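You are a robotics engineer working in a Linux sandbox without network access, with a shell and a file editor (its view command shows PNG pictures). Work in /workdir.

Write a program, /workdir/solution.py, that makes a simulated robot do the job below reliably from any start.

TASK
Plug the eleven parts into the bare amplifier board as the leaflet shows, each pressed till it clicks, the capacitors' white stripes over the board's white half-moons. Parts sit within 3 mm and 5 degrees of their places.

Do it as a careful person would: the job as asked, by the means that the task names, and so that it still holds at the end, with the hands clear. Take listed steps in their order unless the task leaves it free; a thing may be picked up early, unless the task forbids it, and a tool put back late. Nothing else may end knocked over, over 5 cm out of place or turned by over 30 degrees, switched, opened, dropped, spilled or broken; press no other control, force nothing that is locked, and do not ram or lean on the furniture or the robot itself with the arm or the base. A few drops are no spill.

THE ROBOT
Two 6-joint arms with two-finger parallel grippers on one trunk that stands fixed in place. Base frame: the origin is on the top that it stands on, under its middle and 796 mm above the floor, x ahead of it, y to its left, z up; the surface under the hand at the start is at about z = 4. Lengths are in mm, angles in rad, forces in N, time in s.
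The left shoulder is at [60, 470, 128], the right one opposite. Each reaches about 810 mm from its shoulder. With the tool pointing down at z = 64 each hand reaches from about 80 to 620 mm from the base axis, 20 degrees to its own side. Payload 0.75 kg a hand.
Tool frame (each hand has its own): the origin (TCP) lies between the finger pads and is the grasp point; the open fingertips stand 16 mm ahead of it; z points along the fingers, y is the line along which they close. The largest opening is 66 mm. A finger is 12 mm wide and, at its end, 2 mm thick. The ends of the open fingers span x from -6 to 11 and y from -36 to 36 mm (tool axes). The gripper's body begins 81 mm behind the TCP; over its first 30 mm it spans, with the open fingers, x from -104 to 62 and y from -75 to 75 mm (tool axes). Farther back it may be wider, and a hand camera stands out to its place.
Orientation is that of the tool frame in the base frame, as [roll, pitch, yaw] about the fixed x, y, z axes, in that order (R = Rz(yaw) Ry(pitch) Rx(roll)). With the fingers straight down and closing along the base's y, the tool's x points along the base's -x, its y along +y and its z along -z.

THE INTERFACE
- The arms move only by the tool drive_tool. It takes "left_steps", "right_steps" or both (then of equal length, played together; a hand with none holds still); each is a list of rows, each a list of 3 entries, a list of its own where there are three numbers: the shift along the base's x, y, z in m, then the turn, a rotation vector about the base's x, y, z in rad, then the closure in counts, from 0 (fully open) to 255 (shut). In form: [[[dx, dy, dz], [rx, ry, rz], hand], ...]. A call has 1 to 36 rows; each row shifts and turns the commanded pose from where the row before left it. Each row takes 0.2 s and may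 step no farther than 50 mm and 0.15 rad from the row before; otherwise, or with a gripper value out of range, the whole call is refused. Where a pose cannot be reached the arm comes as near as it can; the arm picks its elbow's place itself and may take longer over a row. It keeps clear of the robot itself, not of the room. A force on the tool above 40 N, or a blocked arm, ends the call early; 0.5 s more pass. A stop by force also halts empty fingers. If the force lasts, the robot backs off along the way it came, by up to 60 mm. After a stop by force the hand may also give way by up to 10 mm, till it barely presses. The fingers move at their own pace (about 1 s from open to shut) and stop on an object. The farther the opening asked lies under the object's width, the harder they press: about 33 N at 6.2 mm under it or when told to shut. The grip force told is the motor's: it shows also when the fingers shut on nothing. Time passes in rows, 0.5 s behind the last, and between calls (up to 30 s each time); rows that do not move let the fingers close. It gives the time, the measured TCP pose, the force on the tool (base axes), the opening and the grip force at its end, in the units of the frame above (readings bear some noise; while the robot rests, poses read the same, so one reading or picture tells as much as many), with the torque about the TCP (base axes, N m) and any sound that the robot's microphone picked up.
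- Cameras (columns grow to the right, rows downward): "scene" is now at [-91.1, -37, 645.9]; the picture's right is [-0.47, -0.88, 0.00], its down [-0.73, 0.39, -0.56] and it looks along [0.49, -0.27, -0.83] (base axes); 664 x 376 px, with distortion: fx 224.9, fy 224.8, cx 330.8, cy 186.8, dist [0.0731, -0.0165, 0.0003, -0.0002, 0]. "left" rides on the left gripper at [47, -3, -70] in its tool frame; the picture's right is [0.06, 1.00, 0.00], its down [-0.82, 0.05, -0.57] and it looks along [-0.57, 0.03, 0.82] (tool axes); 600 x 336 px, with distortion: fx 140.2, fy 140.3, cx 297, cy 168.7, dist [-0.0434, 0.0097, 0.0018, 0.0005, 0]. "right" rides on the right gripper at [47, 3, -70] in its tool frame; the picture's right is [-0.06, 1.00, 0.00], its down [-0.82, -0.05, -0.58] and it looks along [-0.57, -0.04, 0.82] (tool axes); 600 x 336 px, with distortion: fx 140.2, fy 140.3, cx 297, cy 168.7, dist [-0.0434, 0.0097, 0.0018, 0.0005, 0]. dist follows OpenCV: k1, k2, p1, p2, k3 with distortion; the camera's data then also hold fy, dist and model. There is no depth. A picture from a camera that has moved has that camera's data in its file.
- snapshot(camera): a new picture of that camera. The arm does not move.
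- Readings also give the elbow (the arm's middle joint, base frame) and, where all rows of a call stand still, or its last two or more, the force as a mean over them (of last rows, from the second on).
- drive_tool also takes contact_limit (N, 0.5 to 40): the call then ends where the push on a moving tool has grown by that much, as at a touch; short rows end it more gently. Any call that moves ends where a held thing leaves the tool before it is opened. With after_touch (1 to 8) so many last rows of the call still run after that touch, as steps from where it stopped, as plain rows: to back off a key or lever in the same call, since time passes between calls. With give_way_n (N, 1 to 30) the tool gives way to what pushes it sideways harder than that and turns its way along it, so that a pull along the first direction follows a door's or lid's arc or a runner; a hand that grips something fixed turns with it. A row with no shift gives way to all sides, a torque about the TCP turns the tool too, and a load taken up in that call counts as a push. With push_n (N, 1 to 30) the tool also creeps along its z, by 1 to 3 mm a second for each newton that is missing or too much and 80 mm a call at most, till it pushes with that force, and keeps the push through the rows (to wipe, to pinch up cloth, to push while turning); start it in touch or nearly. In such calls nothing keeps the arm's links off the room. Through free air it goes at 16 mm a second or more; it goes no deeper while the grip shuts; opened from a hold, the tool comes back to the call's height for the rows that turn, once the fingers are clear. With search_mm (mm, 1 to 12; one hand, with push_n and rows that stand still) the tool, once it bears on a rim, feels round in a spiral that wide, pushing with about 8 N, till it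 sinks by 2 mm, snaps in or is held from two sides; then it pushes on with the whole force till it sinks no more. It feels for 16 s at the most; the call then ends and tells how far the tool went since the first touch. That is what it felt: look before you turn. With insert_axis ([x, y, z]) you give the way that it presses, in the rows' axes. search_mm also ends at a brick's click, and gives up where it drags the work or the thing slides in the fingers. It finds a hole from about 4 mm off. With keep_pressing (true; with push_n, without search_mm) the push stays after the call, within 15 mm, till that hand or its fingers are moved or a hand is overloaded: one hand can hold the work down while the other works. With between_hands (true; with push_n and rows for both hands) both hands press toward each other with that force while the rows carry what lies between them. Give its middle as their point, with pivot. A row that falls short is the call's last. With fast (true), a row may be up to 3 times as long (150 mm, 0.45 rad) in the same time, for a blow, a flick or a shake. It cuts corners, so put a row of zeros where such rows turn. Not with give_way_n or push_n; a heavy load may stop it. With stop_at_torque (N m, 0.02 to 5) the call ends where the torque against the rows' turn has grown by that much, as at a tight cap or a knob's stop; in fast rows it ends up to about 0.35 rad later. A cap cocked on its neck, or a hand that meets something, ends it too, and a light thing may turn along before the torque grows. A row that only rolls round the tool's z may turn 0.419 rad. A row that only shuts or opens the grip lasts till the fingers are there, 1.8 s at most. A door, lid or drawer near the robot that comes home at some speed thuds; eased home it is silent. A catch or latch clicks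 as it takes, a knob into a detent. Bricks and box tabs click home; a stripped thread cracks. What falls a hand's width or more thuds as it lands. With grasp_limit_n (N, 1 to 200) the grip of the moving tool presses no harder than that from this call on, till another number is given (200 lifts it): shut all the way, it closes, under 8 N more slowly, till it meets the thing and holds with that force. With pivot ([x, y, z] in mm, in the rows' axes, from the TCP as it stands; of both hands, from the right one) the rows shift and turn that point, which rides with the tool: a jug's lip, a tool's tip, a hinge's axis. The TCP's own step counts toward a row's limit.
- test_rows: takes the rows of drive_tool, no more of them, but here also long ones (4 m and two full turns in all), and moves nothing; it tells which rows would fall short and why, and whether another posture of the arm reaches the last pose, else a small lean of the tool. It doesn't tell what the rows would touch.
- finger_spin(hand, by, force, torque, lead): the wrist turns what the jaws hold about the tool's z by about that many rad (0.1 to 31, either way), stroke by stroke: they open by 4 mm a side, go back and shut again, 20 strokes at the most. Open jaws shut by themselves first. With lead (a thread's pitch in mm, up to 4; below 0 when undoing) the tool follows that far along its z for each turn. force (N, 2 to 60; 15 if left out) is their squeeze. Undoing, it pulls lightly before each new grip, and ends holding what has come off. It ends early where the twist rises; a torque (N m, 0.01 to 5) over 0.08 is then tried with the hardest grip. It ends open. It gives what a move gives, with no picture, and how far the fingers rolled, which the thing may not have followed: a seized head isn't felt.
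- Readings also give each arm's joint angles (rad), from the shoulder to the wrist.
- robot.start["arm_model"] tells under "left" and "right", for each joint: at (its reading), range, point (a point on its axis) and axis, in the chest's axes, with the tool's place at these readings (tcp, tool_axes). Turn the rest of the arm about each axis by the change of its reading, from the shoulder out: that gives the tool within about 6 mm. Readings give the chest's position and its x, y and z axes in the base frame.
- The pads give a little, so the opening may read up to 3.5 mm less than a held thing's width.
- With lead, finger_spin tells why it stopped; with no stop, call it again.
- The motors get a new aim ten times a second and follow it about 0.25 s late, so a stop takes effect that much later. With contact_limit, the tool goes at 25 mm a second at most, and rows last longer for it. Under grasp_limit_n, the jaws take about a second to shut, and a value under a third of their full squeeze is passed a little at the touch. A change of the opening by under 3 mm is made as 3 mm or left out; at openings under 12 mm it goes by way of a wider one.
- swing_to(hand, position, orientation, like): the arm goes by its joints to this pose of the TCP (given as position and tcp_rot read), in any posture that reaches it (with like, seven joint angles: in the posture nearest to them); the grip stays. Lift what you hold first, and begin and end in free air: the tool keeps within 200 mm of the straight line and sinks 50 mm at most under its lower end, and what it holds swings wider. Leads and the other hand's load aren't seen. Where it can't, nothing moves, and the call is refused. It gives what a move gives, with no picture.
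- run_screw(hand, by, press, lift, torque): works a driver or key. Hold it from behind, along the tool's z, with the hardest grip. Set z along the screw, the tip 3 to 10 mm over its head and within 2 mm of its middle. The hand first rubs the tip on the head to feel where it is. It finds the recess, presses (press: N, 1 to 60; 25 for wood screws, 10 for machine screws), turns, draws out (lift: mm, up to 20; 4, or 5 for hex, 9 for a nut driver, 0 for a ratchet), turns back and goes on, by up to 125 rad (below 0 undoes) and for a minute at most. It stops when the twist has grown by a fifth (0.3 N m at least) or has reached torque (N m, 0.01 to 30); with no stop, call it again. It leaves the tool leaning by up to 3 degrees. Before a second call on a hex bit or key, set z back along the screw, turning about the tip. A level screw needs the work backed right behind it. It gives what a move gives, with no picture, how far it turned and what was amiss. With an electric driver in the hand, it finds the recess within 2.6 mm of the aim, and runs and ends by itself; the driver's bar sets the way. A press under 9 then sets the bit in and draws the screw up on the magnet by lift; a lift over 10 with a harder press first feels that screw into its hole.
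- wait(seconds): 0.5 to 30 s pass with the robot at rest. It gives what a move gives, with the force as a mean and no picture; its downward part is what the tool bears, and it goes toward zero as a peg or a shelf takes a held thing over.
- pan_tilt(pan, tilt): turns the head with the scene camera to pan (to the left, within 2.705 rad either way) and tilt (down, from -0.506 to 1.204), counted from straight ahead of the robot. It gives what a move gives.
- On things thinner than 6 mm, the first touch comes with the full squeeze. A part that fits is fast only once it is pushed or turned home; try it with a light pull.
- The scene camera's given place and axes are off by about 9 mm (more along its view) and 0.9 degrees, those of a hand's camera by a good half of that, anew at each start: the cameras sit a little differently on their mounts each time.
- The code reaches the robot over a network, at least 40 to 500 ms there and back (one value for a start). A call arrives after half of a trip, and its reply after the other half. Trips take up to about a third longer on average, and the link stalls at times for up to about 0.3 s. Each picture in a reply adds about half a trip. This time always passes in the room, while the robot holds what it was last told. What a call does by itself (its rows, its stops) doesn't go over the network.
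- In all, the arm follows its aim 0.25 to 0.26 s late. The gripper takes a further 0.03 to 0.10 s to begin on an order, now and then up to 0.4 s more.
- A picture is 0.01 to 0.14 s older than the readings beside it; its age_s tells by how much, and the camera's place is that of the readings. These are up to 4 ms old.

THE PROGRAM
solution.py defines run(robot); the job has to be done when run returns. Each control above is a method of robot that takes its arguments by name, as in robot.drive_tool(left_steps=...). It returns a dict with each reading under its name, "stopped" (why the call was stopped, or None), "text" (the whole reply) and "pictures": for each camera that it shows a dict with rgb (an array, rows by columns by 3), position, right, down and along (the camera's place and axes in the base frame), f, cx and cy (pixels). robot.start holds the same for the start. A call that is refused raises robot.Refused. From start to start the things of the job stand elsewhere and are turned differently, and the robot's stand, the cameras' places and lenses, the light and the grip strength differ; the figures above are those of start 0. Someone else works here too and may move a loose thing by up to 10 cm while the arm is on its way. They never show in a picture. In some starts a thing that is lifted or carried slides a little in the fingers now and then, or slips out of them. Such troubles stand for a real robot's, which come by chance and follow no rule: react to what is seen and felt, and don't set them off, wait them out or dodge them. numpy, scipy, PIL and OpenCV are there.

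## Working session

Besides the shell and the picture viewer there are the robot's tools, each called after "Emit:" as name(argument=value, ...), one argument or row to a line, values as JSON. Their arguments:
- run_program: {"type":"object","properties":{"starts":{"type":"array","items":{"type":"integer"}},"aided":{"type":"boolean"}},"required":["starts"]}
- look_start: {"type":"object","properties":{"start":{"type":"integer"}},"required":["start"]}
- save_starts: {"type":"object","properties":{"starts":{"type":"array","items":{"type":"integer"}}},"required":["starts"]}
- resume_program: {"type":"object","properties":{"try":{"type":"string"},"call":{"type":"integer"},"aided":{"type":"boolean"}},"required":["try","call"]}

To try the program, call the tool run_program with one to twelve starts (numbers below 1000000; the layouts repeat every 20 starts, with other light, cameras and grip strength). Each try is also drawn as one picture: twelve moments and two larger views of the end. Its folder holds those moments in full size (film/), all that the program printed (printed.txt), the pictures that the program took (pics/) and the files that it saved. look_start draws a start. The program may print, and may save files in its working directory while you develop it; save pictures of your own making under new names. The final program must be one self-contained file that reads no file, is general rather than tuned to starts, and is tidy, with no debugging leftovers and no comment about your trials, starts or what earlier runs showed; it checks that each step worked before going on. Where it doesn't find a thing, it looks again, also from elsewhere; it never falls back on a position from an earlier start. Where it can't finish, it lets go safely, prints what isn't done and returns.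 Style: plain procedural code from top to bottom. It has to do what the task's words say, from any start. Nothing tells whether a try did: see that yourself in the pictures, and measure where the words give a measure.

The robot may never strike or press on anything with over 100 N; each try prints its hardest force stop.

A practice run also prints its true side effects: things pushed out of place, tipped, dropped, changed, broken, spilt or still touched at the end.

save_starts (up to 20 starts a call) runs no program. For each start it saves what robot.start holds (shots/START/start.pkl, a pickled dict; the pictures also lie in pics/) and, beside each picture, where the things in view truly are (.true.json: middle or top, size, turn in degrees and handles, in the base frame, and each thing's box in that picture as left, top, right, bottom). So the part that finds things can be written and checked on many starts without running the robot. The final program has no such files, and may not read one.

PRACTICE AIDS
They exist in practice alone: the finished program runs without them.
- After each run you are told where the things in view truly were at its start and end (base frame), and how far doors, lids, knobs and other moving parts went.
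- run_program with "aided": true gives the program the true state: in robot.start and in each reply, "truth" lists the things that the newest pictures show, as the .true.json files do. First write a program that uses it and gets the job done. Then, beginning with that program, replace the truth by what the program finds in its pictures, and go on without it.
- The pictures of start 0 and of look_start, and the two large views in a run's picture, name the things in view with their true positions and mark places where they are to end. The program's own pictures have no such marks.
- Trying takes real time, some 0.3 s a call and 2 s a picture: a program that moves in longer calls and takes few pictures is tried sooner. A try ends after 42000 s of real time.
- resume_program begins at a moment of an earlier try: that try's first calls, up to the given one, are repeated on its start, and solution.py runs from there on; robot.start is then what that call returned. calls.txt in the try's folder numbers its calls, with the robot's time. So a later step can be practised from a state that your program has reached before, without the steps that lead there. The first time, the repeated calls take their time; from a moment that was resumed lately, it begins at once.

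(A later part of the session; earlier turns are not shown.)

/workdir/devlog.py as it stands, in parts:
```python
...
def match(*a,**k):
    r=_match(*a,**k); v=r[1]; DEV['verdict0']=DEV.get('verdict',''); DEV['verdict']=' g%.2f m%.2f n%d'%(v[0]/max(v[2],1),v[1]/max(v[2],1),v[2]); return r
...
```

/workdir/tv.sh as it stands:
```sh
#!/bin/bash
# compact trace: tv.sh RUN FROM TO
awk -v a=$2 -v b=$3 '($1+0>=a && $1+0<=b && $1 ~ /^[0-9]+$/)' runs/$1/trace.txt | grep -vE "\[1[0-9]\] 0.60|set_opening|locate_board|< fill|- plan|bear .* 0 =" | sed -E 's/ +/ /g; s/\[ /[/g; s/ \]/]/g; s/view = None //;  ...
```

```bash
cd /workdir && grep -h " cpu " runs/011_*/trace.txt; df -h . | tail -1; du -sh runs; nproc; free -g | head -2
```

```text
523 1500.8  cpu 154.98760294
604 1501.2  cpu 287.478508636
497 1500.4  cpu 148.52755033699998
560 1505.8  cpu 162.920260211
588 1500.8  cpu 165.475624643
593 1502.8  cpu 174.518677969
/dev/vda        252G  4.1G   78G   6% /
2.4G	runs
2
               total        used        free      shared  buff/cache   available
Mem:               3           0           3           0           0           3
```

Emit:
run_program(
  starts=[72,62,77,68,73,61,65,60,67,63],
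)

```text
start 72: the program ran to its end; ended at 655 s after 328 calls; force stops 0; side effects: none; picture: runs/012_start72/film.png
truly, at the start (base frame, mm): bare amplifier board in its holder middle [357.0, -105.0, 16.0], turned -90.0 degrees; yellow transformer middle [386.0, 138.0, 25.0], turned -91.0 degrees; tall black striped capacitor middle [387.0, -255.0, 29.0], turned 90.0 degrees; tall black striped capacitor middle [383.0, 38.0, 29.0], turned -91.0 degrees; upright cooling block middle [387.0, -355.0, 27.0], turned -90.0 degrees; copper choke coil middle [387.0, -305.0, 23.0], turned -90.0 degrees; red film capacitor middle [324.0, 90.0, 23.0], turned -91.0 degrees; short blue striped capacitor middle [384.0, 88.0, 24.0], turned 89.0 degrees; orange speaker relay middle [326.0, 140.0, 22.0], turned -91.0 degrees; orange speaker relay middle [327.0, -279.0, 22.0], turned -90.0 degrees; green terminal block middle [323.0, 40.0, 21.0], turned -91.0 degrees; green terminal block middle [327.0, -331.0, 21.0], turned -90.0 degrees; pink slotted parts stand middle [354.0, 89.0, 10.0], turned -91.0 degrees; amplifier leaflet middle [513.0, -37.0, 147.0], turned -90.0 degrees; white slotted parts stand middle [357.0, -305.0, 10.0], turned -90.0 degrees; cream power strip middle [409.0, 253.0, 17.0], turned -147.0 degrees
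truly, at the end (base frame, mm): bare amplifier board in its holder middle [357.0, -105.0, 16.0], turned -90.0 degrees; yellow transformer middle [393.0, -47.0, 34.0], turned 90.0 degrees; tall black striped capacitor middle [393.0, -95.0, 38.0], turned -90.0 degrees; tall black striped capacitor middle [393.0, -133.0, 38.0], turned -90.0 degrees; upright cooling block middle [393.0, -171.0, 36.0], turned 90.0 degrees; copper choke coil middle [357.0, -47.0, 32.0], turned 89.0 degrees; red film capacitor middle [357.0, -95.0, 32.0], turned -90.0 degrees; short blue striped capacitor middle [357.0, -152.0, 33.0], turned -90.0 degrees; orange speaker relay middle [321.0, -82.0, 31.0], turned -90.0 degrees; orange speaker relay middle [321.0, -43.0, 31.0], turned -90.0 degrees; green terminal block middle [321.0, -169.0, 30.0], turned 90.0 degrees; green terminal block middle [321.0, -125.0, 30.0], turned -90.0 degrees; black test lead middle [238.0, -358.0, 3.0]; blue test lead middle [265.0, -363.0, 3.0]; soldering iron cord middle [273.0, 403.0, 9.0]; blue rag middle [329.0, 380.0, 15.0], its own corners [[360.0, 442.0, 1.0], [445.0, 324.0, 21.0], [342.0, 355.0, 38.0], [226.0, 486.0, 4.0]], 27% lying open
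truly, parts that move: multimeter range dial turns from -120 (shut) to 80 (open) degrees: 0 at the start, 0 to 0 on the way, 0 at the end; desoldering pump plunger slides from 0 (shut) to 85 (open) mm: -0 at the start, -0 to -0 on the way, -0 at the end
fast 11 655

start 62: the program ran to its end; ended at 1603 s after 621 calls; force stops 1, the hardest at 45 N; side effects: none; picture: runs/012_start62/film.png
truly, at the start (base frame, mm): bare amplifier board in its holder middle [357.0, -105.0, 16.0], turned -90.0 degrees; yellow transformer middle [387.0, 145.0, 25.0], turned -90.0 degrees; tall black striped capacitor middle [387.0, -255.0, 29.0], turned 90.0 degrees; tall black striped capacitor middle [282.0, 85.0, 12.0], turned -125.0 degrees; upright cooling block middle [387.0, -355.0, 27.0], turned -90.0 degrees; copper choke coil middle [387.0, -305.0, 23.0], turned -90.0 degrees; red film capacitor middle [327.0, 95.0, 23.0], turned -90.0 degrees; short blue striped capacitor middle [387.0, 95.0, 24.0], turned 90.0 degrees; orange speaker relay middle [327.0, 145.0, 22.0], turned -90.0 degrees; orange speaker relay middle [327.0, -279.0, 22.0], turned -90.0 degrees; green terminal block middle [327.0, 45.0, 21.0], turned -90.0 degrees; green terminal block middle [327.0, -331.0, 21.0], turned -90.0 degrees; pink slotted parts stand middle [357.0, 95.0, 10.0], turned -90.0 degrees; amplifier leaflet middle [513.0, -37.0, 147.0], turned -90.0 degrees; cream power strip middle [409.0, 253.0, 17.0], turned -147.0 degrees; red test probe middle [269.0, -64.0, 6.0], turned 87.0 degrees
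truly, at the end (base frame, mm): bare amplifier board in its holder middle [357.0, -105.0, 16.0], turned -90.0 degrees; yellow transformer middle [393.0, -47.0, 34.0], turned -90.0 degrees; tall black striped capacitor middle [393.0, -96.0, 38.0], turned -90.0 degrees; tall black striped capacitor middle [368.0, -137.0, 34.0], turned -101.0 degrees; upright cooling block middle [393.0, -171.0, 36.0], turned 89.0 degrees; copper choke coil middle [357.0, -47.0, 32.0], turned -91.0 degrees; red film capacitor middle [357.0, -96.0, 32.0], turned -90.0 degrees; short blue striped capacitor middle [357.0, -152.0, 33.0], turned -90.0 degrees; orange speaker relay middle [321.0, -82.0, 31.0], turned -90.0 degrees; orange speaker relay middle [321.0, -43.0, 31.0], turned -90.0 degrees; green terminal block middle [321.0, -169.0, 30.0], turned 90.0 degrees; green terminal block middle [321.0, -125.0, 30.0], turned -90.0 degrees; pink slotted parts stand middle [357.0, 98.0, 10.0], turned -91.0 degrees; black test probe middle [233.0, -49.0, 6.0], turned 91.0 degrees; cream power strip middle [409.0, 253.0, 17.0], turned -147.0 degrees; black test lead middle [238.0, -358.0, 3.0]
truly, parts that move: multimeter range dial turns from -120 (shut) to 80 (open) degrees: 0 at the start, 0 to 0 on the way, 0 at the end; desoldering pump plunger slides from 0 (shut) to 85 (open) mm: -0 at the start, -0 to -0 on the way, -0 at the end; multimeter needle turns from -3 (shut) to 96 (open) degrees: -0 at the start, -0 to -0 on the way, -0 at the end
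solution.py:1145: RuntimeWarning: invalid value encountered in divide
  hidden = cv2.GaussianBlur(1 - depths[None] / np.percentile(depths, 80), (0, 0), 3)
cap
fast 10 1603

start 77: the program ran to its end; ended at 1013 s after 452 calls; force stops 0; side effects: none; picture: runs/012_start77/film.png
truly, at the start (base frame, mm): bare amplifier board in its holder middle [357.0, -155.0, 16.0], turned -90.0 degrees; yellow transformer middle [387.0, 95.0, 25.0], turned -90.0 degrees; tall black striped capacitor middle [387.0, -305.0, 29.0], turned 90.0 degrees; tall black striped capacitor middle [228.0, 37.0, 9.0], turned -173.0 degrees; upright cooling block middle [387.0, -405.0, 27.0], turned -90.0 degrees; copper choke coil middle [387.0, -355.0, 23.0], turned -90.0 degrees; red film capacitor middle [327.0, 45.0, 23.0], turned -90.0 degrees; short blue striped capacitor middle [387.0, 45.0, 24.0], turned 90.0 degrees; orange speaker relay middle [327.0, 95.0, 22.0], turned -90.0 degrees; orange speaker relay middle [327.0, -329.0, 22.0], turned -90.0 degrees; green terminal block middle [282.0, -46.0, 9.0], turned 123.0 degrees; green terminal block middle [327.0, -381.0, 21.0], turned -90.0 degrees; pink slotted parts stand middle [357.0, 45.0, 10.0], turned -90.0 degrees; black test probe middle [233.0, -99.0, 6.0], turned 91.0 degrees; red test probe middle [269.0, -114.0, 6.0], turned 87.0 degrees; amplifier leaflet middle [513.0, -87.0, 147.0], turned -90.0 degrees
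truly, at the end (base frame, mm): bare amplifier board in its holder middle [357.0, -155.0, 16.0], turned -90.0 degrees; yellow transformer middle [393.0, -97.0, 34.0], turned 90.0 degrees; tall black striped capacitor middle [393.0, -146.0, 38.0], turned -90.0 degrees; tall black striped capacitor middle [393.0, -184.0, 38.0], turned -90.0 degrees; upright cooling block middle [393.0, -221.0, 36.0], turned 90.0 degrees; copper choke coil middle [357.0, -97.0, 32.0], turned -90.0 degrees; red film capacitor middle [357.0, -146.0, 32.0], turned -90.0 degrees; short blue striped capacitor middle [357.0, -201.0, 33.0], turned -90.0 degrees; orange speaker relay middle [321.0, -133.0, 31.0], turned 90.0 degrees; orange speaker relay middle [321.0, -93.0, 31.0], turned -90.0 degrees; green terminal block middle [321.0, -219.0, 30.0], turned 92.0 degrees; green terminal block middle [321.0, -175.0, 30.0], turned -90.0 degrees; soldering iron cord middle [273.0, 353.0, 9.0]; black test lead middle [238.0, -408.0, 3.0]; blue test lead middle [265.0, -413.0, 3.0]; blue rag middle [329.0, 330.0, 15.0], its own corners [[360.0, 392.0, 1.0], [445.0, 274.0, 21.0], [342.0, 305.0, 38.0], [226.0, 436.0, 4.0]], 27% lying open
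truly, parts that move: multimeter range dial turns from -120 (shut) to 80 (open) degrees: 0 at the start, 0 to 0 on the way, 0 at the end; desoldering pump plunger slides from 0 (shut) to 85 (open) mm: -0 at the start, -0 to -0 on the way, -0 at the end
fast 11 1012

start 68: the program ran to its end; ended at 1286 s after 558 calls; force stops 0; side effects: none; picture: runs/012_start68/film.png
truly, at the start (base frame, mm): bare amplifier board in its holder middle [357.0, -205.0, 16.0], turned -90.0 degrees; yellow transformer middle [387.0, 45.0, 25.0], turned -90.0 degrees; tall black striped capacitor middle [386.0, -352.0, 29.0], turned 90.0 degrees; tall black striped capacitor middle [387.0, -55.0, 29.0], turned -90.0 degrees; upright cooling block middle [387.0, -452.0, 27.0], turned -90.0 degrees; copper choke coil middle [387.0, -402.0, 23.0], turned -90.0 degrees; red film capacitor middle [283.0, 55.0, 9.0], turned -92.0 degrees; short blue striped capacitor middle [239.0, 18.0, 7.0], turned 147.0 degrees; orange speaker relay middle [328.0, -19.0, 22.0], turned 90.0 degrees; orange speaker relay middle [326.0, -377.0, 22.0], turned -90.0 degrees; green terminal block middle [296.0, -89.0, 10.0], turned -18.0 degrees; green terminal block middle [327.0, -429.0, 21.0], turned -90.0 degrees; teal soldering iron middle [419.0, 400.0, 19.0], turned 0.0 degrees; soldering iron rest top [425.0, 400.0, 3.0], turned -90.0 degrees; blue rag middle [329.0, 280.0, 15.0], its own corners [[360.0, 342.0, 1.0], [445.0, 224.0, 21.0], [342.0, 255.0, 38.0], [226.0, 386.0, 4.0]], 27% lying open; soldering iron cord middle [273.0, 303.0, 9.0]
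truly, at the end (base frame, mm): bare amplifier board in its holder middle [357.0, -205.0, 16.0], turned -90.0 degrees; yellow transformer middle [393.0, -147.0, 34.0], turned -90.0 degrees; tall black striped capacitor middle [393.0, -233.0, 38.0], turned -90.0 degrees; tall black striped capacitor middle [393.0, -195.0, 38.0], turned -90.0 degrees; upright cooling block middle [393.0, -271.0, 36.0], turned 90.0 degrees; copper choke coil middle [357.0, -147.0, 32.0], turned -88.0 degrees; red film capacitor middle [357.0, -196.0, 32.0], turned 90.0 degrees; short blue striped capacitor middle [357.0, -251.0, 33.0], turned -90.0 degrees; orange speaker relay middle [321.0, -143.0, 31.0], turned 90.0 degrees; orange speaker relay middle [321.0, -184.0, 31.0], turned -90.0 degrees; green terminal block middle [321.0, -269.0, 30.0], turned 90.0 degrees; green terminal block middle [321.0, -225.0, 30.0], turned -90.0 degrees; soldering iron cord middle [273.0, 303.0, 9.0]; black test lead middle [238.0, -458.0, 3.0]; blue test lead middle [265.0, -463.0, 3.0]; blue rag middle [329.0, 280.0, 15.0], its own corners [[360.0, 342.0, 1.0], [445.0, 224.0, 21.0], [342.0, 255.0, 38.0], [226.0, 386.0, 4.0]], 27% lying open
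truly, parts that move: multimeter range dial turns from -120 (shut) to 80 (open) degrees: 0 at the start, 0 to 0 on the way, 0 at the end; multimeter needle turns from -3 (shut) to 96 (open) degrees: -0 at the start, -0 to -0 on the way, -0 at the end; desoldering pump plunger slides from 0 (shut) to 85 (open) mm: -0 at the start, -0 to -0 on the way, -0 at the end
fast 11 1285

start 73: the program ran to its end; ended at 1412 s after 613 calls; force stops 0; side effects: none; picture: runs/012_start73/film.png
truly, at the start (base frame, mm): bare amplifier board in its holder middle [357.0, -155.0, 16.0], turned -90.0 degrees; yellow transformer middle [387.0, 95.0, 25.0], turned -90.0 degrees; tall black striped capacitor middle [387.0, -305.0, 29.0], turned 90.0 degrees; tall black striped capacitor middle [387.0, -5.0, 29.0], turned -90.0 degrees; upright cooling block middle [387.0, -405.0, 27.0], turned -90.0 degrees; copper choke coil middle [387.0, -355.0, 23.0], turned -90.0 degrees; red film capacitor middle [268.0, 65.0, 6.0], turned 87.0 degrees; short blue striped capacitor middle [277.0, 17.0, 8.0], turned 128.0 degrees; orange speaker relay middle [327.0, 95.0, 22.0], turned -90.0 degrees; orange speaker relay middle [327.0, -329.0, 22.0], turned -90.0 degrees; green terminal block middle [327.0, -5.0, 21.0], turned -90.0 degrees; green terminal block middle [327.0, -381.0, 21.0], turned -90.0 degrees; pink slotted parts stand middle [357.0, 45.0, 10.0], turned -90.0 degrees; amplifier leaflet middle [513.0, -87.0, 147.0], turned -90.0 degrees; cream power strip middle [409.0, 203.0, 17.0], turned -147.0 degrees; soldering iron plug middle [462.0, 233.0, 27.0], turned -147.0 degrees
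truly, at the end (base frame, mm): bare amplifier board in its holder middle [357.0, -155.0, 16.0], turned -90.0 degrees; yellow transformer middle [393.0, -97.0, 34.0], turned -90.0 degrees; tall black striped capacitor middle [392.0, -184.0, 38.0], turned -90.0 degrees; tall black striped capacitor middle [393.0, -146.0, 38.0], turned -90.0 degrees; upright cooling block middle [392.0, -221.0, 36.0], turned 90.0 degrees; copper choke coil middle [357.0, -97.0, 32.0], turned 98.0 degrees; red film capacitor middle [357.0, -146.0, 32.0], turned 90.0 degrees; short blue striped capacitor middle [356.0, -201.0, 33.0], turned -90.0 degrees; orange speaker relay middle [321.0, -133.0, 31.0], turned -90.0 degrees; orange speaker relay middle [321.0, -94.0, 31.0], turned -90.0 degrees; green terminal block middle [320.0, -219.0, 30.0], turned -90.0 degrees; green terminal block middle [320.0, -175.0, 30.0], turned -91.0 degrees; soldering iron cord middle [273.0, 353.0, 9.0]; black test lead middle [238.0, -408.0, 3.0]; blue test lead middle [265.0, -413.0, 3.0]; blue rag middle [329.0, 330.0, 15.0], its own corners [[360.0, 392.0, 1.0], [445.0, 274.0, 21.0], [342.0, 305.0, 38.0], [226.0, 436.0, 4.0]], 27% lying open
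truly, parts that move: multimeter range dial turns from -120 (shut) to 80 (open) degrees: 0 at the start, 0 to 0 on the way, 0 at the end; multimeter needle turns from -3 (shut) to 96 (open) degrees: -0 at the start, -0 to -0 on the way, -0 at the end; desoldering pump plunger slides from 0 (shut) to 85 (open) mm: -0 at the start, -0 to -0 on the way, -0 at the end
fast 11 1411

start 61: the program ran to its end; ended at 713 s after 351 calls; force stops 0; side effects: none; picture: runs/012_start61/film.png
truly, at the start (base frame, mm): bare amplifier board in its holder middle [357.0, -105.0, 16.0], turned -90.0 degrees; yellow transformer middle [387.0, 145.0, 25.0], turned -90.0 degrees; tall black striped capacitor middle [386.0, -257.0, 29.0], turned 87.0 degrees; tall black striped capacitor middle [387.0, 45.0, 29.0], turned -90.0 degrees; upright cooling block middle [382.0, -357.0, 27.0], turned -93.0 degrees; copper choke coil middle [384.0, -307.0, 23.0], turned -93.0 degrees; red film capacitor middle [327.0, 95.0, 23.0], turned -90.0 degrees; short blue striped capacitor middle [295.0, 11.0, 11.0], turned 90.0 degrees; orange speaker relay middle [327.0, 145.0, 22.0], turned -90.0 degrees; orange speaker relay middle [325.0, -279.0, 22.0], turned -93.0 degrees; green terminal block middle [327.0, 45.0, 21.0], turned -90.0 degrees; green terminal block middle [323.0, -330.0, 21.0], turned -93.0 degrees; pink slotted parts stand middle [357.0, 95.0, 10.0], turned -90.0 degrees; amplifier leaflet middle [513.0, -37.0, 147.0], turned -90.0 degrees; red test probe middle [269.0, -64.0, 6.0], turned 87.0 degrees; black test probe middle [233.0, -49.0, 6.0], turned 91.0 degrees
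truly, at the end (base frame, mm): bare amplifier board in its holder middle [357.0, -105.0, 16.0], turned -90.0 degrees; yellow transformer middle [393.0, -47.0, 34.0], turned -90.0 degrees; tall black striped capacitor middle [393.0, -96.0, 38.0], turned -90.0 degrees; tall black striped capacitor middle [392.0, -134.0, 38.0], turned -90.0 degrees; upright cooling block middle [393.0, -171.0, 36.0], turned 90.0 degrees; copper choke coil middle [357.0, -47.0, 32.0], turned -82.0 degrees; red film capacitor middle [357.0, -96.0, 32.0], turned -90.0 degrees; short blue striped capacitor middle [357.0, -153.0, 34.0], turned -90.0 degrees; orange speaker relay middle [321.0, -83.0, 31.0], turned -90.0 degrees; orange speaker relay middle [321.0, -44.0, 31.0], turned -90.0 degrees; green terminal block middle [321.0, -169.0, 30.0], turned 90.0 degrees; green terminal block middle [321.0, -125.0, 30.0], turned -90.0 degrees; black test lead middle [238.0, -358.0, 3.0]; blue test lead middle [265.0, -363.0, 3.0]; soldering iron cord middle [273.0, 403.0, 9.0]; blue rag middle [329.0, 380.0, 15.0], its own corners [[360.0, 442.0, 1.0], [445.0, 324.0, 21.0], [342.0, 355.0, 38.0], [226.0, 486.0, 4.0]], 27% lying open
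truly, parts that move: multimeter range dial turns from -120 (shut) to 80 (open) degrees: 0 at the start, 0 to 0 on the way, 0 at the end; desoldering pump plunger slides from 0 (shut) to 85 (open) mm: -0 at the start, -0 to -0 on the way, -0 at the end
fast 11 713

start 65: the program ran to its end; ended at 1602 s after 724 calls; force stops 0; side effects: amp big2 is still touched; picture: runs/012_start65/film.png
truly, at the start (base frame, mm): bare amplifier board in its holder middle [357.0, -105.0, 16.0], turned -90.0 degrees; yellow transformer middle [387.0, 145.0, 25.0], turned -90.0 degrees; tall black striped capacitor middle [387.0, -255.0, 29.0], turned 90.0 degrees; tall black striped capacitor middle [245.0, 53.0, 9.0], turned 0.0 degrees; upright cooling block middle [387.0, -355.0, 27.0], turned -90.0 degrees; copper choke coil middle [387.0, -305.0, 23.0], turned -90.0 degrees; red film capacitor middle [327.0, 95.0, 23.0], turned -90.0 degrees; short blue striped capacitor middle [388.0, 11.0, 10.0], turned -97.0 degrees; orange speaker relay middle [327.0, 145.0, 22.0], turned -90.0 degrees; orange speaker relay middle [327.0, -279.0, 22.0], turned -90.0 degrees; green terminal block middle [327.0, 45.0, 21.0], turned -90.0 degrees; green terminal block middle [327.0, -331.0, 21.0], turned -90.0 degrees; pink slotted parts stand middle [357.0, 95.0, 10.0], turned -90.0 degrees; amplifier leaflet middle [513.0, -37.0, 147.0], turned -90.0 degrees; cream power strip middle [409.0, 253.0, 17.0], turned -147.0 degrees; red test probe middle [269.0, -64.0, 6.0], turned 87.0 degrees
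truly, at the end (base frame, mm): bare amplifier board in its holder middle [357.0, -105.0, 16.0], turned -90.0 degrees; yellow transformer middle [393.0, -47.0, 34.0], turned -90.0 degrees; tall black striped capacitor middle [393.0, -95.0, 38.0], turned -90.0 degrees; tall black striped capacitor middle [392.0, -136.0, 44.0], turned -98.0 degrees; upright cooling block middle [393.0, -171.0, 36.0], turned 90.0 degrees; copper choke coil middle [357.0, -47.0, 32.0], turned -89.0 degrees; red film capacitor middle [357.0, -96.0, 32.0], turned -90.0 degrees; short blue striped capacitor middle [357.0, -152.0, 33.0], turned -90.0 degrees; orange speaker relay middle [321.0, -82.0, 31.0], turned -90.0 degrees; orange speaker relay middle [321.0, -43.0, 31.0], turned -90.0 degrees; green terminal block middle [321.0, -169.0, 30.0], turned -90.0 degrees; green terminal block middle [321.0, -125.0, 30.0], turned -90.0 degrees; red test probe middle [269.0, -64.0, 6.0], turned 87.0 degrees; amplifier leaflet middle [513.0, -37.0, 147.0], turned -90.0 degrees; white slotted parts stand middle [356.0, -305.0, 10.0], turned -90.0 degrees; black test probe middle [233.0, -49.0, 6.0], turned 91.0 degrees
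truly, parts that move: multimeter range dial turns from -120 (shut) to 80 (open) degrees: 0 at the start, 0 to 0 on the way, 0 at the end; desoldering pump plunger slides from 0 (shut) to 85 (open) mm: -0 at the start, -0 to -0 on the way, -0 at the end; multimeter needle turns from -3 (shut) to 96 (open) degrees: -0 at the start, -0 to -0 on the way, -0 at the end
cap
fast 10 1601

start 60: the program ran to its end; ended at 1052 s after 453 calls; force stops 0; side effects: none; picture: runs/012_start60/film.png
truly, at the start (base frame, mm): bare amplifier board in its holder middle [357.0, -105.0, 16.0], turned -90.0 degrees; yellow transformer middle [387.0, 145.0, 25.0], turned -90.0 degrees; tall black striped capacitor middle [387.0, -255.0, 29.0], turned 90.0 degrees; tall black striped capacitor middle [387.0, 45.0, 29.0], turned -90.0 degrees; upright cooling block middle [387.0, -355.0, 27.0], turned -90.0 degrees; copper choke coil middle [387.0, -305.0, 23.0], turned -90.0 degrees; red film capacitor middle [262.0, 68.0, 13.0], turned -25.0 degrees; short blue striped capacitor middle [427.0, 49.0, 11.0], turned 116.0 degrees; orange speaker relay middle [276.0, 145.0, 9.0], turned 88.0 degrees; orange speaker relay middle [327.0, -279.0, 22.0], turned -90.0 degrees; green terminal block middle [327.0, 45.0, 21.0], turned -90.0 degrees; green terminal block middle [327.0, -331.0, 21.0], turned -90.0 degrees; pink slotted parts stand middle [357.0, 95.0, 10.0], turned -90.0 degrees; black test probe middle [233.0, -49.0, 6.0], turned 91.0 degrees; red test probe middle [269.0, -64.0, 6.0], turned 87.0 degrees; white slotted parts stand middle [357.0, -305.0, 10.0], turned -90.0 degrees
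truly, at the end (base frame, mm): bare amplifier board in its holder middle [357.0, -105.0, 16.0], turned -90.0 degrees; yellow transformer middle [393.0, -47.0, 34.0], turned -90.0 degrees; tall black striped capacitor middle [393.0, -96.0, 38.0], turned -90.0 degrees; tall black striped capacitor middle [393.0, -133.0, 38.0], turned -90.0 degrees; upright cooling block middle [393.0, -171.0, 36.0], turned 90.0 degrees; copper choke coil middle [357.0, -47.0, 32.0], turned 90.0 degrees; red film capacitor middle [357.0, -95.0, 32.0], turned -90.0 degrees; short blue striped capacitor middle [357.0, -152.0, 33.0], turned -90.0 degrees; orange speaker relay middle [321.0, -83.0, 32.0], turned 90.0 degrees; orange speaker relay middle [321.0, -43.0, 31.0], turned -90.0 degrees; green terminal block middle [321.0, -169.0, 30.0], turned -90.0 degrees; green terminal block middle [321.0, -125.0, 30.0], turned -90.0 degrees; black test lead middle [238.0, -358.0, 3.0]; blue test lead middle [265.0, -363.0, 3.0]; soldering iron cord middle [273.0, 403.0, 9.0]; blue rag middle [329.0, 380.0, 15.0], its own corners [[360.0, 442.0, 1.0], [445.0, 324.0, 21.0], [342.0, 355.0, 38.0], [226.0, 486.0, 4.0]], 27% lying open
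truly, parts that move: multimeter range dial turns from -120 (shut) to 80 (open) degrees: 0 at the start, 0 to 0 on the way, 0 at the end; desoldering pump plunger slides from 0 (shut) to 85 (open) mm: -0 at the start, -0 to -0 on the way, -0 at the end
fast 11 1052

start 67: the program ran to its end; ended at 1605 s after 674 calls; force stops 0; side effects: none; picture: runs/012_start67/film.png
truly, at the start (base frame, mm): bare amplifier board in its holder middle [357.0, -155.0, 16.0], turned -90.0 degrees; yellow transformer middle [387.0, 95.0, 25.0], turned -90.0 degrees; tall black striped capacitor middle [380.0, -298.0, 29.0], turned 96.0 degrees; tall black striped capacitor middle [387.0, -5.0, 29.0], turned -90.0 degrees; upright cooling block middle [390.0, -397.0, 27.0], turned -84.0 degrees; copper choke coil middle [385.0, -347.0, 23.0], turned -84.0 degrees; red film capacitor middle [427.0, -13.0, 12.0], turned -90.0 degrees; short blue striped capacitor middle [243.0, 29.0, 7.0], turned 108.0 degrees; orange speaker relay middle [327.0, 64.0, 22.0], turned -83.0 degrees; orange speaker relay middle [323.0, -327.0, 22.0], turned -84.0 degrees; green terminal block middle [327.0, -5.0, 21.0], turned -90.0 degrees; green terminal block middle [328.0, -379.0, 21.0], turned -84.0 degrees; pink slotted parts stand middle [357.0, 45.0, 10.0], turned -90.0 degrees; amplifier leaflet middle [513.0, -87.0, 147.0], turned -90.0 degrees; cream power strip middle [409.0, 203.0, 17.0], turned -147.0 degrees; red test probe middle [269.0, -114.0, 6.0], turned 87.0 degrees
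truly, at the end (base frame, mm): bare amplifier board in its holder middle [357.0, -155.0, 16.0], turned -90.0 degrees; yellow transformer middle [393.0, -97.0, 34.0], turned 90.0 degrees; tall black striped capacitor middle [393.0, -145.0, 38.0], turned -90.0 degrees; tall black striped capacitor middle [392.0, -194.0, 40.0], turned -75.0 degrees; upright cooling block middle [393.0, -221.0, 36.0], turned 90.0 degrees; copper choke coil middle [357.0, -97.0, 32.0], turned -82.0 degrees; red film capacitor middle [357.0, -146.0, 32.0], turned -90.0 degrees; short blue striped capacitor middle [357.0, -201.0, 33.0], turned -90.0 degrees; orange speaker relay middle [321.0, -133.0, 31.0], turned -90.0 degrees; orange speaker relay middle [321.0, -93.0, 31.0], turned -90.0 degrees; green terminal block middle [321.0, -219.0, 30.0], turned -90.0 degrees; green terminal block middle [321.0, -175.0, 30.0], turned -90.0 degrees; white slotted parts stand middle [354.0, -350.0, 10.0], turned -84.0 degrees; solder spool middle [471.0, -345.0, 26.0], turned -65.0 degrees; blue test lead middle [265.0, -413.0, 3.0]; multimeter range dial middle [363.0, -503.0, 42.0], turned to 0.0 degrees (shut -120.0, open 80.0)
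truly, parts that move: multimeter range dial turns from -120 (shut) to 80 (open) degrees: 0 at the start, 0 to 0 on the way, 0 at the end; multimeter needle turns from -3 (shut) to 96 (open) degrees: -0 at the start, -0 to -0 on the way, -0 at the end; desoldering pump plunger slides from 0 (shut) to 85 (open) mm: -0 at the start, -0 to -0 on the way, -0 at the end
solution.py:1145: RuntimeWarning: invalid value encountered in divide
  hidden = cv2.GaussianBlur(1 - depths[None] / np.percentile(depths, 80), (0, 0), 3)
solution.py:1145: RuntimeWarning: divide by zero encountered in divide
  hidden = cv2.GaussianBlur(1 - depths[None] / np.percentile(depths, 80), (0, 0), 3)
cap
fast 10 1605

start 63: the program ran to its end; ended at 1601 s after 719 calls; force stops 0; side effects: amp big2 is still touched; picture: runs/012_start63/film.png
truly, at the start (base frame, mm): bare amplifier board in its holder middle [357.0, -205.0, 16.0], turned -90.0 degrees; yellow transformer middle [387.0, 45.0, 25.0], turned -90.0 degrees; tall black striped capacitor middle [380.0, -350.0, 29.0], turned 89.0 degrees; tall black striped capacitor middle [387.0, -55.0, 29.0], turned -90.0 degrees; upright cooling block middle [379.0, -450.0, 27.0], turned -91.0 degrees; copper choke coil middle [379.0, -400.0, 23.0], turned -91.0 degrees; red film capacitor middle [269.0, 32.0, 13.0], turned -99.0 degrees; short blue striped capacitor middle [239.0, -8.0, 7.0], turned 82.0 degrees; orange speaker relay middle [327.0, 45.0, 22.0], turned -90.0 degrees; orange speaker relay middle [320.0, -373.0, 22.0], turned -91.0 degrees; green terminal block middle [327.0, -55.0, 21.0], turned -90.0 degrees; green terminal block middle [319.0, -425.0, 21.0], turned -91.0 degrees; pink slotted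 parts stand middle [357.0, -5.0, 10.0], turned -90.0 degrees; white slotted parts stand middle [349.0, -400.0, 10.0], turned -91.0 degrees; solder spool middle [471.0, -395.0, 26.0], turned -65.0 degrees; cream power strip middle [409.0, 153.0, 17.0], turned -147.0 degrees
truly, at the end (base frame, mm): bare amplifier board in its holder middle [356.0, -205.0, 16.0], turned -90.0 degrees; yellow transformer middle [393.0, -147.0, 34.0], turned -91.0 degrees; tall black striped capacitor middle [411.0, -353.0, 29.0], turned 96.0 degrees; tall black striped capacitor middle [392.0, -196.0, 38.0], turned -90.0 degrees; upright cooling block middle [392.0, -271.0, 36.0], turned 89.0 degrees; copper choke coil middle [357.0, -147.0, 32.0], turned -91.0 degrees; red film capacitor middle [356.0, -195.0, 32.0], turned 90.0 degrees; short blue striped capacitor middle [356.0, -252.0, 33.0], turned -90.0 degrees; orange speaker relay middle [320.0, -183.0, 31.0], turned -90.0 degrees; orange speaker relay middle [321.0, -143.0, 31.0], turned -90.0 degrees; green terminal block middle [320.0, -269.0, 30.0], turned -90.0 degrees; green terminal block middle [320.0, -225.0, 30.0], turned -90.0 degrees; amplifier leaflet middle [513.0, -137.0, 147.0], turned -90.0 degrees; red test probe middle [269.0, -164.0, 6.0], turned 87.0 degrees; black test probe middle [233.0, -149.0, 6.0], turned 91.0 degrees; pink slotted parts stand middle [356.0, 0.0, 10.0], turned -92.0 degrees
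truly, parts that move: multimeter range dial turns from -120 (shut) to 80 (open) degrees: 0 at the start, 0 to 0 on the way, 0 at the end; multimeter needle turns from -3 (shut) to 96 (open) degrees: -0 at the start, -0 to -0 on the way, -0 at the end; desoldering pump plunger slides from 0 (shut) to 85 (open) mm: -0 at the start, -0 to -0 on the way, -0 at the end
cap
fast 9 1601
```

```bash
cd /workdir; cat > ps.sh <<'EOF'
#!/bin/bash
# ps.sh RUN : one line per pick
grep -E "> pick|< pick = False|> put|poke|bear .* (16|21|26|30|34|42) =|snap|pop|press_on_top|> look_round|> set_aside|stopped|Error|travel failed" runs/$1/trace.txt | awk '
/> pick/{split($5,a,"@"); k=a[1]; h="?"; if($0~/ left /)h="l"; if($0~/ right /)h="r"; match($0,/\]\/[0-9]+\//); printf "\n%s %ds %s%s/%s", $1,$2,k,substr($0,RSTART+1,RLENGTH-2),h; next}
/< pick = False/{printf " MISS"; next}
/> put/{printf " >%s:", substr($6,1,2); next}
/> press_on_top/{printf " TOP:"; next}
/> look_round/{printf " LOOK"; next}
/> set_aside/{printf " ASIDE"; next}
/travel failed/{printf " tf"; next}
/stopped/{printf " STOP"; next}
/Error/{printf " ERR"; next}
/poke/{match($0,/ z [-0-9.]+/); z=substr($0,RSTART+3,RLENGTH-3); printf " %s", z; next}
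/bear/{match($0,/\] [0-9]+ =/); F=substr($0,RSTART+2,RLENGTH-4); printf " B%s", F; next}
/snap/{printf " SNAP"} /pop/{printf " POP"}'; echo
EOF
chmod +x ps.sh; for r in 62 65; do echo == $r; ./ps.sh 012_start$r | cut -c1-230; done
```

```text
== 62

73 143s termi/0/r >bo: 5.9 1.0 B16 SNAP B21
95 216s termi/0/r >bo: 4.9 1.2 SNAP B16
115 261s relay/0/r >bo: 5.6 5.1 B21 B16 SNAP B21
137 303s relay/0/l >bo: 6.1 4.6 B21 B16 SNAP B21
161 356s film/0/r >bo: 5.0 5.0 B21 B16 B21 SNAP B26
189 426s choke/0/r >bo: 5.8 1.2 SNAP B16
214 480s blue/0/r >bo: 5.5 4.5 SNAP B21
239 541s coole/0/r >bo: 5.9 1.7 SNAP B16
260 589s trans/0/l >bo: 6.2 1.2 B16 B21 SNAP B26
304 748s tall/0/r >bo: 5.6 5.4 B21 B16 B21 B26 B30 TOP: B16 B21 B26 B30 STOP B34 TOP: B16 B21 SNAP B26 LOOK
391 954s tall/99/r >gr:
419 1060s tall/89/r >sl: 6.5 0.1
440 1104s tall/0/r >bo: 6.0 5.3 B21 B16 B21 B26 B30 TOP: LOOK LOOK LOOK
== 65

73 125s termi/0/r >bo: 7.8 0.9 SNAP B16
94 192s termi/0/r >bo: 5.5 1.1 SNAP B16
115 232s relay/0/r >bo: 5.8 4.4 SNAP B21
135 264s relay/0/l >bo: 5.9 4.1 SNAP B21
157 308s film/0/r >bo: 6.1 4.0 SNAP B21
178 350s choke/0/r >bo: 6.1 1.3 B16 B21 B26 B30 TOP: B16 SNAP B21
220 433s blue/89/r >gr:
248 511s blue/90/r >bo: 4.0 5.6 5.4 4.9 B21 B16 B21 B26 SNAP B30
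274 564s coole/0/r >bo: 6.4 0.8 SNAP B16
294 601s trans/0/l STOP MISS LOOK
339 688s trans/0/l >bo: 5.1 0.9 B16 SNAP B21
366 747s tall/0/r >bo: 5.3 5.1 B21 4.5 B21 B16 B21 B26 B30 TOP: LOOK
433 876s tall/90/l >sl: 3.4 3.2 0.3
455 949s tall/0/r >bo: 4.8 6.8 5.9 5.9 5.5 5.2 B21 4.7 B21 4.4 B21 >bo: 4.5 5.8 5.9 5.8 5.8 5.8 5.7 5.7 >bo: >bo: ASIDE LOOK
585 1272s tall/90/r >gr:
613 1347s tall/91/r >sl: 5.1 0.0
634 1390s tall/0/r >bo: 5.6 4.4 SNAP B21
654 1435s tall/91/r >gr:
677 1489s tall/91/r >sl: 4.1 0.1
700 1541s tall/0/r >bo: 5.0 5.5 5.3 5.0 4.7 B21 4.1 B21 4.1
```

```bash
cd /workdir && for r in 67 63 72 77 68 73 61 60; do echo == $r; ./ps.sh 012_start$r | grep -vE ">bo: [0-9.]+ [0-9.]+ (B16 )?SNAP B(16|21)$" | cut -c1-200; done
```

```text
== 67

95 193s termi/0/r >bo: 9.0 9.0 1.1 SNAP B16
116 230s relay/0/r >bo: 5.3 5.1 B21 B16 B21 SNAP B26
139 268s relay/0/r >bo: 6.1 6.1 3.9 B16 SNAP B21
170 331s film/71/r >ta:
200 413s film/89/r >sl: 4.0 0.2
221 459s film/0/r >bo: 5.9 4.9 B21 B16 SNAP B21
243 497s choke/0/r >bo: 6.0 5.1 B21 SNAP B16
332 706s trans/0/l >sl: 5.7 0.3
378 799s tall/0/r >bo: 5.3 5.3 B21 4.0 SNAP B21
401 848s tall/0/r >bo: 7.0 5.7 5.9 5.8 5.5 5.8 5.5 5.6 >bo: 4.3 6.0 5.9 5.9 5.9 5.7 5.5 5.5 >bo: 5.5 4.8 B21 4.3 B21 B16 B21 B26 B30 TOP: LOOK LOOK LOOK LOOK
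== 63

110 220s relay/0/r >bo: 5.4 4.7 B21 B16 SNAP B21
132 253s relay/0/r >bo: 5.7 3.5 B16 B21 SNAP B26
163 319s film/179/r >ta:
192 399s film/89/r >ta:
220 465s film/89/l >sl: 4.4 0.1
240 505s film/0/r >bo: 5.4 4.5 B21 B16 SNAP B21
264 549s choke/0/r >bo: 6.1 1.2 SNAP B16 LOOK
328 694s blue/88/r >gr:
358 773s blue/89/r >sl: 3.9 5.7 5.8 5.6 5.6 5.4 5.7 5.4 >sl: >sl: 5.5 5.1 5.7 5.7 5.6 5.4 5.6 5.7 >sl: ASIDE LOOK
454 1006s blue/90/r >gr:
481 1070s blue/89/r >bo: 3.5 3.7 5.7 5.6 5.5 5.6 5.4 5.4 5.6 >sl: >sl: 5.7 5.5 5.4 6.1 6.2 6.0 6.1 6.0 >sl: 5.8 5.7 5.9 5.8 5.8 5.8 5.7 5.9 ASIDE LOOK
584 1335s blue/90/r >gr:
612 1396s blue/91/r >sl: 2.1 2.4 0.1
636 1446s blue/0/r >bo: 6.5 4.1 B21 B16 SNAP B21
702 1572s tall/0/r >bo: 5.2 2.9
== 72

116 233s relay/0/r >bo: 5.6 5.0 B21 SNAP B16
159 313s film/0/r >bo: 5.6 4.2 B21 B16 SNAP B21
207 403s blue/0/r >bo: 5.7 6.0 4.9 B21 B16 B21 SNAP B26
== 77

101 227s termi/78/r >ta:
124 276s termi/89/r >bo: 5.0 1.0 B16 B21 B26 B30 TOP: B16 SNAP B21
156 347s relay/0/r >bo: 5.0 5.0 B21 B16 B21 SNAP B26
179 386s relay/0/r >bo: 6.0 4.6 B21 SNAP B16
201 430s film/0/r >bo: 9.2 9.0 5.7 3.5 B16 SNAP B21
288 609s trans/0/l >sl: 5.3 0.2
347 759s tall/0/r >bo: 5.1 4.4 B21 B16 B21 B26 SNAP B30
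371 817s tall/90/r >gr:
400 895s tall/90/r >sl: 4.8 0.0
421 937s tall/0/r >bo: 6.5 5.9 5.6 5.7 4.7 SNAP B21
== 68

74 179s termi/0/r >bo: 5.5 1.1 SNAP B16 LOOK
122 275s termi/90/r >ta:
147 343s termi/91/r >sl: 5.2 0.2
189 430s relay/0/r >bo: 5.5 4.3 B21 B16 SNAP B21
211 469s relay/0/r >bo: 5.5 4.0 B21 B16 B21 SNAP B26
246 545s film/104/r >ta:
284 654s film/89/r >ta:
313 733s film/89/r >sl: 4.4 0.0
334 782s film/0/r >bo: 5.1 4.6 B21 SNAP B16
355 823s choke/0/r >bo: 5.7 1.5 B16 B21 B26 B30 TOP: B16 SNAP B21
398 910s blue/91/r >gr:
421 966s blue/91/r >bo: 4.2 3.4 B16 B21 SNAP B26
465 1062s trans/0/r MISS
512 1195s tall/0/r >bo: 4.8 4.1 B21 SNAP B16
533 1232s tall/0/r >bo: 4.9 4.8 B21 B16 SNAP B21
== 73

135 278s relay/0/r >bo: 5.5 6.1 4.4 B21 B16 SNAP B21
171 365s film/89/l >ta:
199 435s film/89/r >sl: 5.2 0.2
240 519s choke/0/r >bo: 6.0 5.9 4.9 SNAP B21
275 608s blue/79/r >gr:
303 689s blue/90/r >bo: 2.7 2.7 5.7 5.6 5.9 5.8 5.5 5.6 5.5 >sl: 5.5 6.0 6.1 6.2 5.8 6.0 6.3 6.1 >bo: 5.9 6.3 6.2 6.2 6.2 5.0 B21 B16 B21 B26 B30 TOP: LOOK
417 969s blue/90/r MISS
433 1012s blue/91/l >sl: 3.8 4.0 -0.2
456 1066s blue/0/r >bo: 5.0 5.8 5.5 3.9 B21 B16 B21 B26 B30 TOP: B16 B21 SNAP B26
517 1199s trans/0/l >sl: 6.1 -0.0
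581 1335s tall/0/r >bo: 6.0 6.0 6.0 5.4 B21 B16 B21 SNAP B26
== 61

138 277s relay/0/l >bo: 5.0 6.0 4.4 SNAP B21
161 325s film/0/r >bo: 5.2 4.2 B21 B16 SNAP B21
217 438s blue/90/l >gr:
240 489s blue/91/r >bo: 3.4 3.1 4.7 B21 B16 B21 B26 SNAP B30
== 60

128 281s relay/0/r >bo: 5.6 4.7 B21 B16 SNAP B21
183 410s film/179/l >ta:
208 477s film/90/r >bo: 6.1 6.0 6.0 6.0 5.9 5.9 5.8 5.8 >sl: 5.2 0.5
249 585s film/0/r >bo: 5.7 5.3 B21 B16 B21 SNAP B26
299 688s blue/90/r MISS
309 725s blue/91/l >gr:
335 798s blue/91/r >bo: 1.5 1.2 5.6 5.1 B21 4.5 B21 B16 B21 SNAP B26
407 960s tall/0/r >bo: 5.5 4.8 B21 B16 SNAP B21
```

```bash
cd /workdir && ./tv.sh 012_start62 304 345 | cut -c1-140; ./tv.sh 012_start65 366 395 | cut -c1-140
```

```text
304 748.9 - inspect tall @None = None tall @None merit 1.23
304 748.9 > pick tall @T[384.9 -258.6 15.7]/0/-178 right T[-2.4 2.4 31.]/180/-45 18.00
308 781.2 - refit tall @T[385. -258.9 15.7]/0/178 [view] = True [0.1 -0.3 0.] [0 0 -2.6] g2.02 m0.45 n504
310 783.4 - refit tall @T[384.9 -258.7 15.7]/0/178 [view] = True [-0.1 0.2 -0.] [0 0 0.2] g2.04 m0.48 n636
311 787.7 lower miss [-1.4 1.7 -0.8] [0.7, 0.5, 1.8]
312 792.5 lower miss [0.1 0.9 -0.1] [0.2, -0.4, 1.1]
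314 795.7 < pick = True 
315 795.7 - measure_grip right [-0.1 0.2 0.] [0 0 0.] op 16.5 g1.61 m0.45 n745 g1.62 m0.44 n746
315 795.7 > put right boardT[392.8 -99.6 25.3]/0/0
318 805.5 - measure_grip right [-0.4 -0.2 -0.] [0 0 0.] op 16.5 g1.51 m0.35 n744 g1.48 m0.42 n745
318 805.5 - track_board view 12 = True [-0.5 0.8 -0.3] [0 0 -0.1]
320 811.7 - poke right [4.20 0 0] = [5.18 0.4 -0.] z 5.6 F [-0.3, -1.6, 12.9] 
321 811.7 - measure_grip right [0.2 0 0.] [0 0 0.] op 16.5 g1.60 m0.37 n751 g1.60 m0.37 n750
321 811.7 - track_board view 3 = True [-0.2 -0.2 0.6] [0 0 -0.1]
322 817.0 - poke right [-0.53 -0.18 -0.] = [-0.15 -1.28 -0.01] z 5.4 F [-0.8, -1.1, 15.6] 
323 818.9 - bear right [3.29 0.01 30.72] 21 = True moved [-0.9 0.2 -1.5] F [3.5, 4.3, 24.8]
324 820.1 - bear right [3.29 0.01 30.72] 16 = True moved [0 -0.1 0.] F [4.4, 5.5, 22.6]
325 821.5 - bear right [3.29 0.01 30.72] 21 = True moved [-0.1 0.1 -1.1] F [3.7, 5.0, 24.4]
326 823.0 - bear right [3.29 0.01 30.72] 26 = True moved [-0.2 0.1 -2.3] F [4.3, 5.0, 26.9]
327 824.4 - bear right [3.29 0.01 30.72] 30 = True moved [0.2 0 -5.4] F [4.7, 6.2, 25.6]
330 830.2 < put = True 
330 830.2 > press_on_top tall @T[392.1 -99.1 25.6]/0/0
334 835.9 - track_board view 12 = True [-0.1 0.1 -0.2] [0 0 0.1]
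336 842.2 lower miss [8.4 -1. 3.8] [4.6, 3.3, 14.7]
337 847.1 lower miss [6.3 -0.4 4.5] [4.1, 2.2, 16.4]
338 851.9 lower miss [1.7 3.9 5.1] [0.7, 0.7, 16.6]
339 856.8 lower miss [4.5 -0.6 4.8] [-0.1, -2.0, 13.9]
340 858.2 - bear right [3.4 0 16.] 16 = True moved [-0.1 -0.3 -0.1] F [0.5, 1.5, 23.1]
341 859.6 - bear right [3.4 0 16.] 21 = True moved [-2.9 0 -0.2] F [-2.5, -0.3, 23.6]
342 861.0 - bear right [3.4 0 16.] 26 = True moved [-5.3 0.5 -0.6] F [-1.2, 0.8, 35.8]
343 862.5 - bear right [3.4 0 16.] 30 = True moved [-6.4 0.8 -4.7] F [-0.3, 1.5, 33.3]
344 864.0 !! right None stopped in row 3 (right hand): the force on the tool passed its limit at 45 N (the readings are from after the 
344 864.0 - bear right [3.4 0 16.] 34 = False moved [-1.8 0.5 1.2] F [-2.1, -2.5, -0.3]
345 865.8 < press_on_top = False 
345 865.8 > press_on_top tall @T[392. -98.9 25.4]/0/0
366 747.6 - inspect tall @T[243.2 44.4 7.3]/90/-3 = None tall @T[243.2 44.4 7.3]/90/-3 merit 1.45
366 747.6 > pick tall @T[387.5 -249.3 15.7]/0/-179 right T[-2.4 2.4 31.]/180/-45 18.00
370 763.9 - refit tall @T[387.2 -249.5 15.6]/0/178 [view] = True [-0.3 -0.2 -0.] [0 0 -1.4] g2.21 m0.54 n551
372 765.5 - refit tall @T[387.3 -249.6 15.6]/0/177 [view] = True [0.1 -0.1 0.] [0 0 -1.1] g2.16 m0.56 n707
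373 769.3 lower miss [-1. 0.2 0.3] [1.2, 0.1, 2.3]
375 771.9 < pick = True 
376 771.9 - measure_grip right [-0.1 0.2 -0.] [0 0 0.] op 16.5 g1.94 m0.49 n894 g1.94 m0.48 n894
376 771.9 > put right boardT[392.2 -91. 25.8]/0/0
379 780.1 - measure_grip right [-0.3 -0.2 -0.] [0 0 -0.] op 16.5 g1.55 m0.55 n894 g1.52 m0.60 n892
379 780.1 - track_board view 12 = True [-1.2 1.4 -0.5] [0 0 0.1]
381 785.6 - poke right [4.20 0 0] = [4.67 -0.92 -0.] z 5.3 F [-2.6, -2.6, 13.7] 
382 785.6 - measure_grip right [0.4 0 0.] [0 0 -0.] op 16.5 g1.63 m0.58 n905 g1.62 m0.59 n905
382 785.6 - track_board view 3 = True [0.3 0.6 0.8] [0 0 -0.6]
383 790.4 - poke right [-0.27 0.48 -0.] = [0.95 0.29 -0.01] z 5.1 F [-1.4, -0.5, 14.4] 
384 792.0 - bear right [2.37 -0.03 29.23] 21 = True moved [-1.1 0.4 -0.4] F [0.2, 2.7, 23.0]
385 797.4 - poke right [-0.7 0.38 0.02] = [-0.04 0.23 0.02] z 4.5 F [-0.9, -0.8, 12.9] 
386 799.2 - bear right [2.37 -0.03 29.23] 21 = True moved [-2.2 1.5 -2.1] F [3.1, 5.6, 20.2]
387 800.2 - bear right [2.37 -0.03 29.23] 16 = True moved [-0.3 0.2 -0.2] F [2.2, 4.6, 19.7]
388 801.4 - bear right [2.37 -0.03 29.23] 21 = True moved [-2.6 2.5 -2.7] F [5.3, 7.6, 22.6]
389 802.6 - bear right [2.37 -0.03 29.23] 26 = True moved [-0.3 0.4 -1.3] F [3.4, 5.7, 25.9]
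390 803.8 - bear right [2.37 -0.03 29.23] 30 = True moved [0.1 -0.1 -1.9] F [4.4, 5.9, 27.3]
393 810.2 < put = True 
393 810.2 > press_on_top tall @T[391.4 -89.3 26.]/0/0
```

```bash
cd /workdir && for r in 72 62 77 68 73 61 65 60 67 63; do echo -n "$r: "; grep -A28 "> pick choke" runs/012_start$r/trace.txt | sed '/< put/q' | grep -E "> pick|lower miss|poke|op [0-9.]+$" | sed -E 's/.*> pick choke@T\[[^]]*\]([^ ]*) (left|right) T(\[[^]]*\][^ ]*) .*/\1 \2 \3/; s/.*lower miss (\[[^]]*\]).*/m\1/; s/.*poke.* = \[([^]]*)\] z ([0-9.]+).*/p[\1]\2/; s/.*set_opening.* op /op/' | tr -s ' \n' ' '; echo; done
```

```text
72: /0/0 right [-3.1 1.3 21.5]/180/-22 op31.7 m[ 0.2 -0.4 1.2] op14.4 p[ 3.52 0.04 -0. ]6.1 p[-0.36 -0.58 -0.01]1.0 op26.4 
62: /0/0 right [ 1.6 -0.7 21.5]/180/157 op31.9 m[-1.7 1.3 0.2] m[-0.6 0.1 0.3] op14.6 p[3.89 0.33 0. ]5.8 p[ 0.19 0.92 -0.01]1.2 op26.5 
77: /0/1 right [ 1.6 -0.7 21.5]/180/157 op31.9 m[-0.9 0.2 0.4] op14.5 p[ 4.48 0.68 -0.01]5.6 p[ 0.03 -0.16 -0. ]0.8 op26.4 
68: /0/0 right [ 3.1 -1.3 21.5]/180/157 op31.9 m[-0. 0.6 0.3] op14.5 p[ 4.63 0.18 -0. ]5.7 p[ 0.14 0.06 -0.01]1.5 op21.5 
73: /0/0 right [-3.1 1.3 21.5]/180/-22 op31.8 m[-0.8 1.2 0.3] op14.5 p[3.78 0.63 0. ]6.0 p[ 0.44 0.23 -0. ]5.9 p[-0.43 -0.21 -0.01]4.9 op26.5 
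61: /0/-3 right [ 3.1 -1.3 21.5]/180/157 op31.8 m[ 0.1 -0.2 0.1] op14.6 p[ 4.02 0.34 -0. ]6.5 p[ 0.1 -0.07 -0.01]4.9 op26.6 
65: /0/0 right [ 1.6 -0.7 21.5]/180/157 op31.8 m[-1. -0.1 -0.8] op14.5 p[ 4.1 0.18 -0. ]6.1 p[ 0.23 0.05 -0.01]1.3 op21.4 
60: /0/0 right [-3.1 1.3 21.5]/180/-22 op33.8 m[-0.7 0.1 0.1] op14.4 p[ 3.55 -0.57 0. ]5.7 p[-0.13 -0.14 -0.01]1.2 op26.6 
67: /0/6 right [ 3.1 -1.3 21.5]/180/157 op31.9 m[-0.8 0. -0. ] op14.4 p[ 4.16 0.31 -0. ]6.0 p[ 0.36 0.54 -0.01]5.1 op26.6 
63: /0/0 right [ 3.1 -1.3 21.5]/180/157 op31.9 m[-0. 1.1 -0.6] op14.6 p[ 4.73 -0.74 0. ]6.1 p[-0.07 0.2 -0.01]1.2 op26.6 
```

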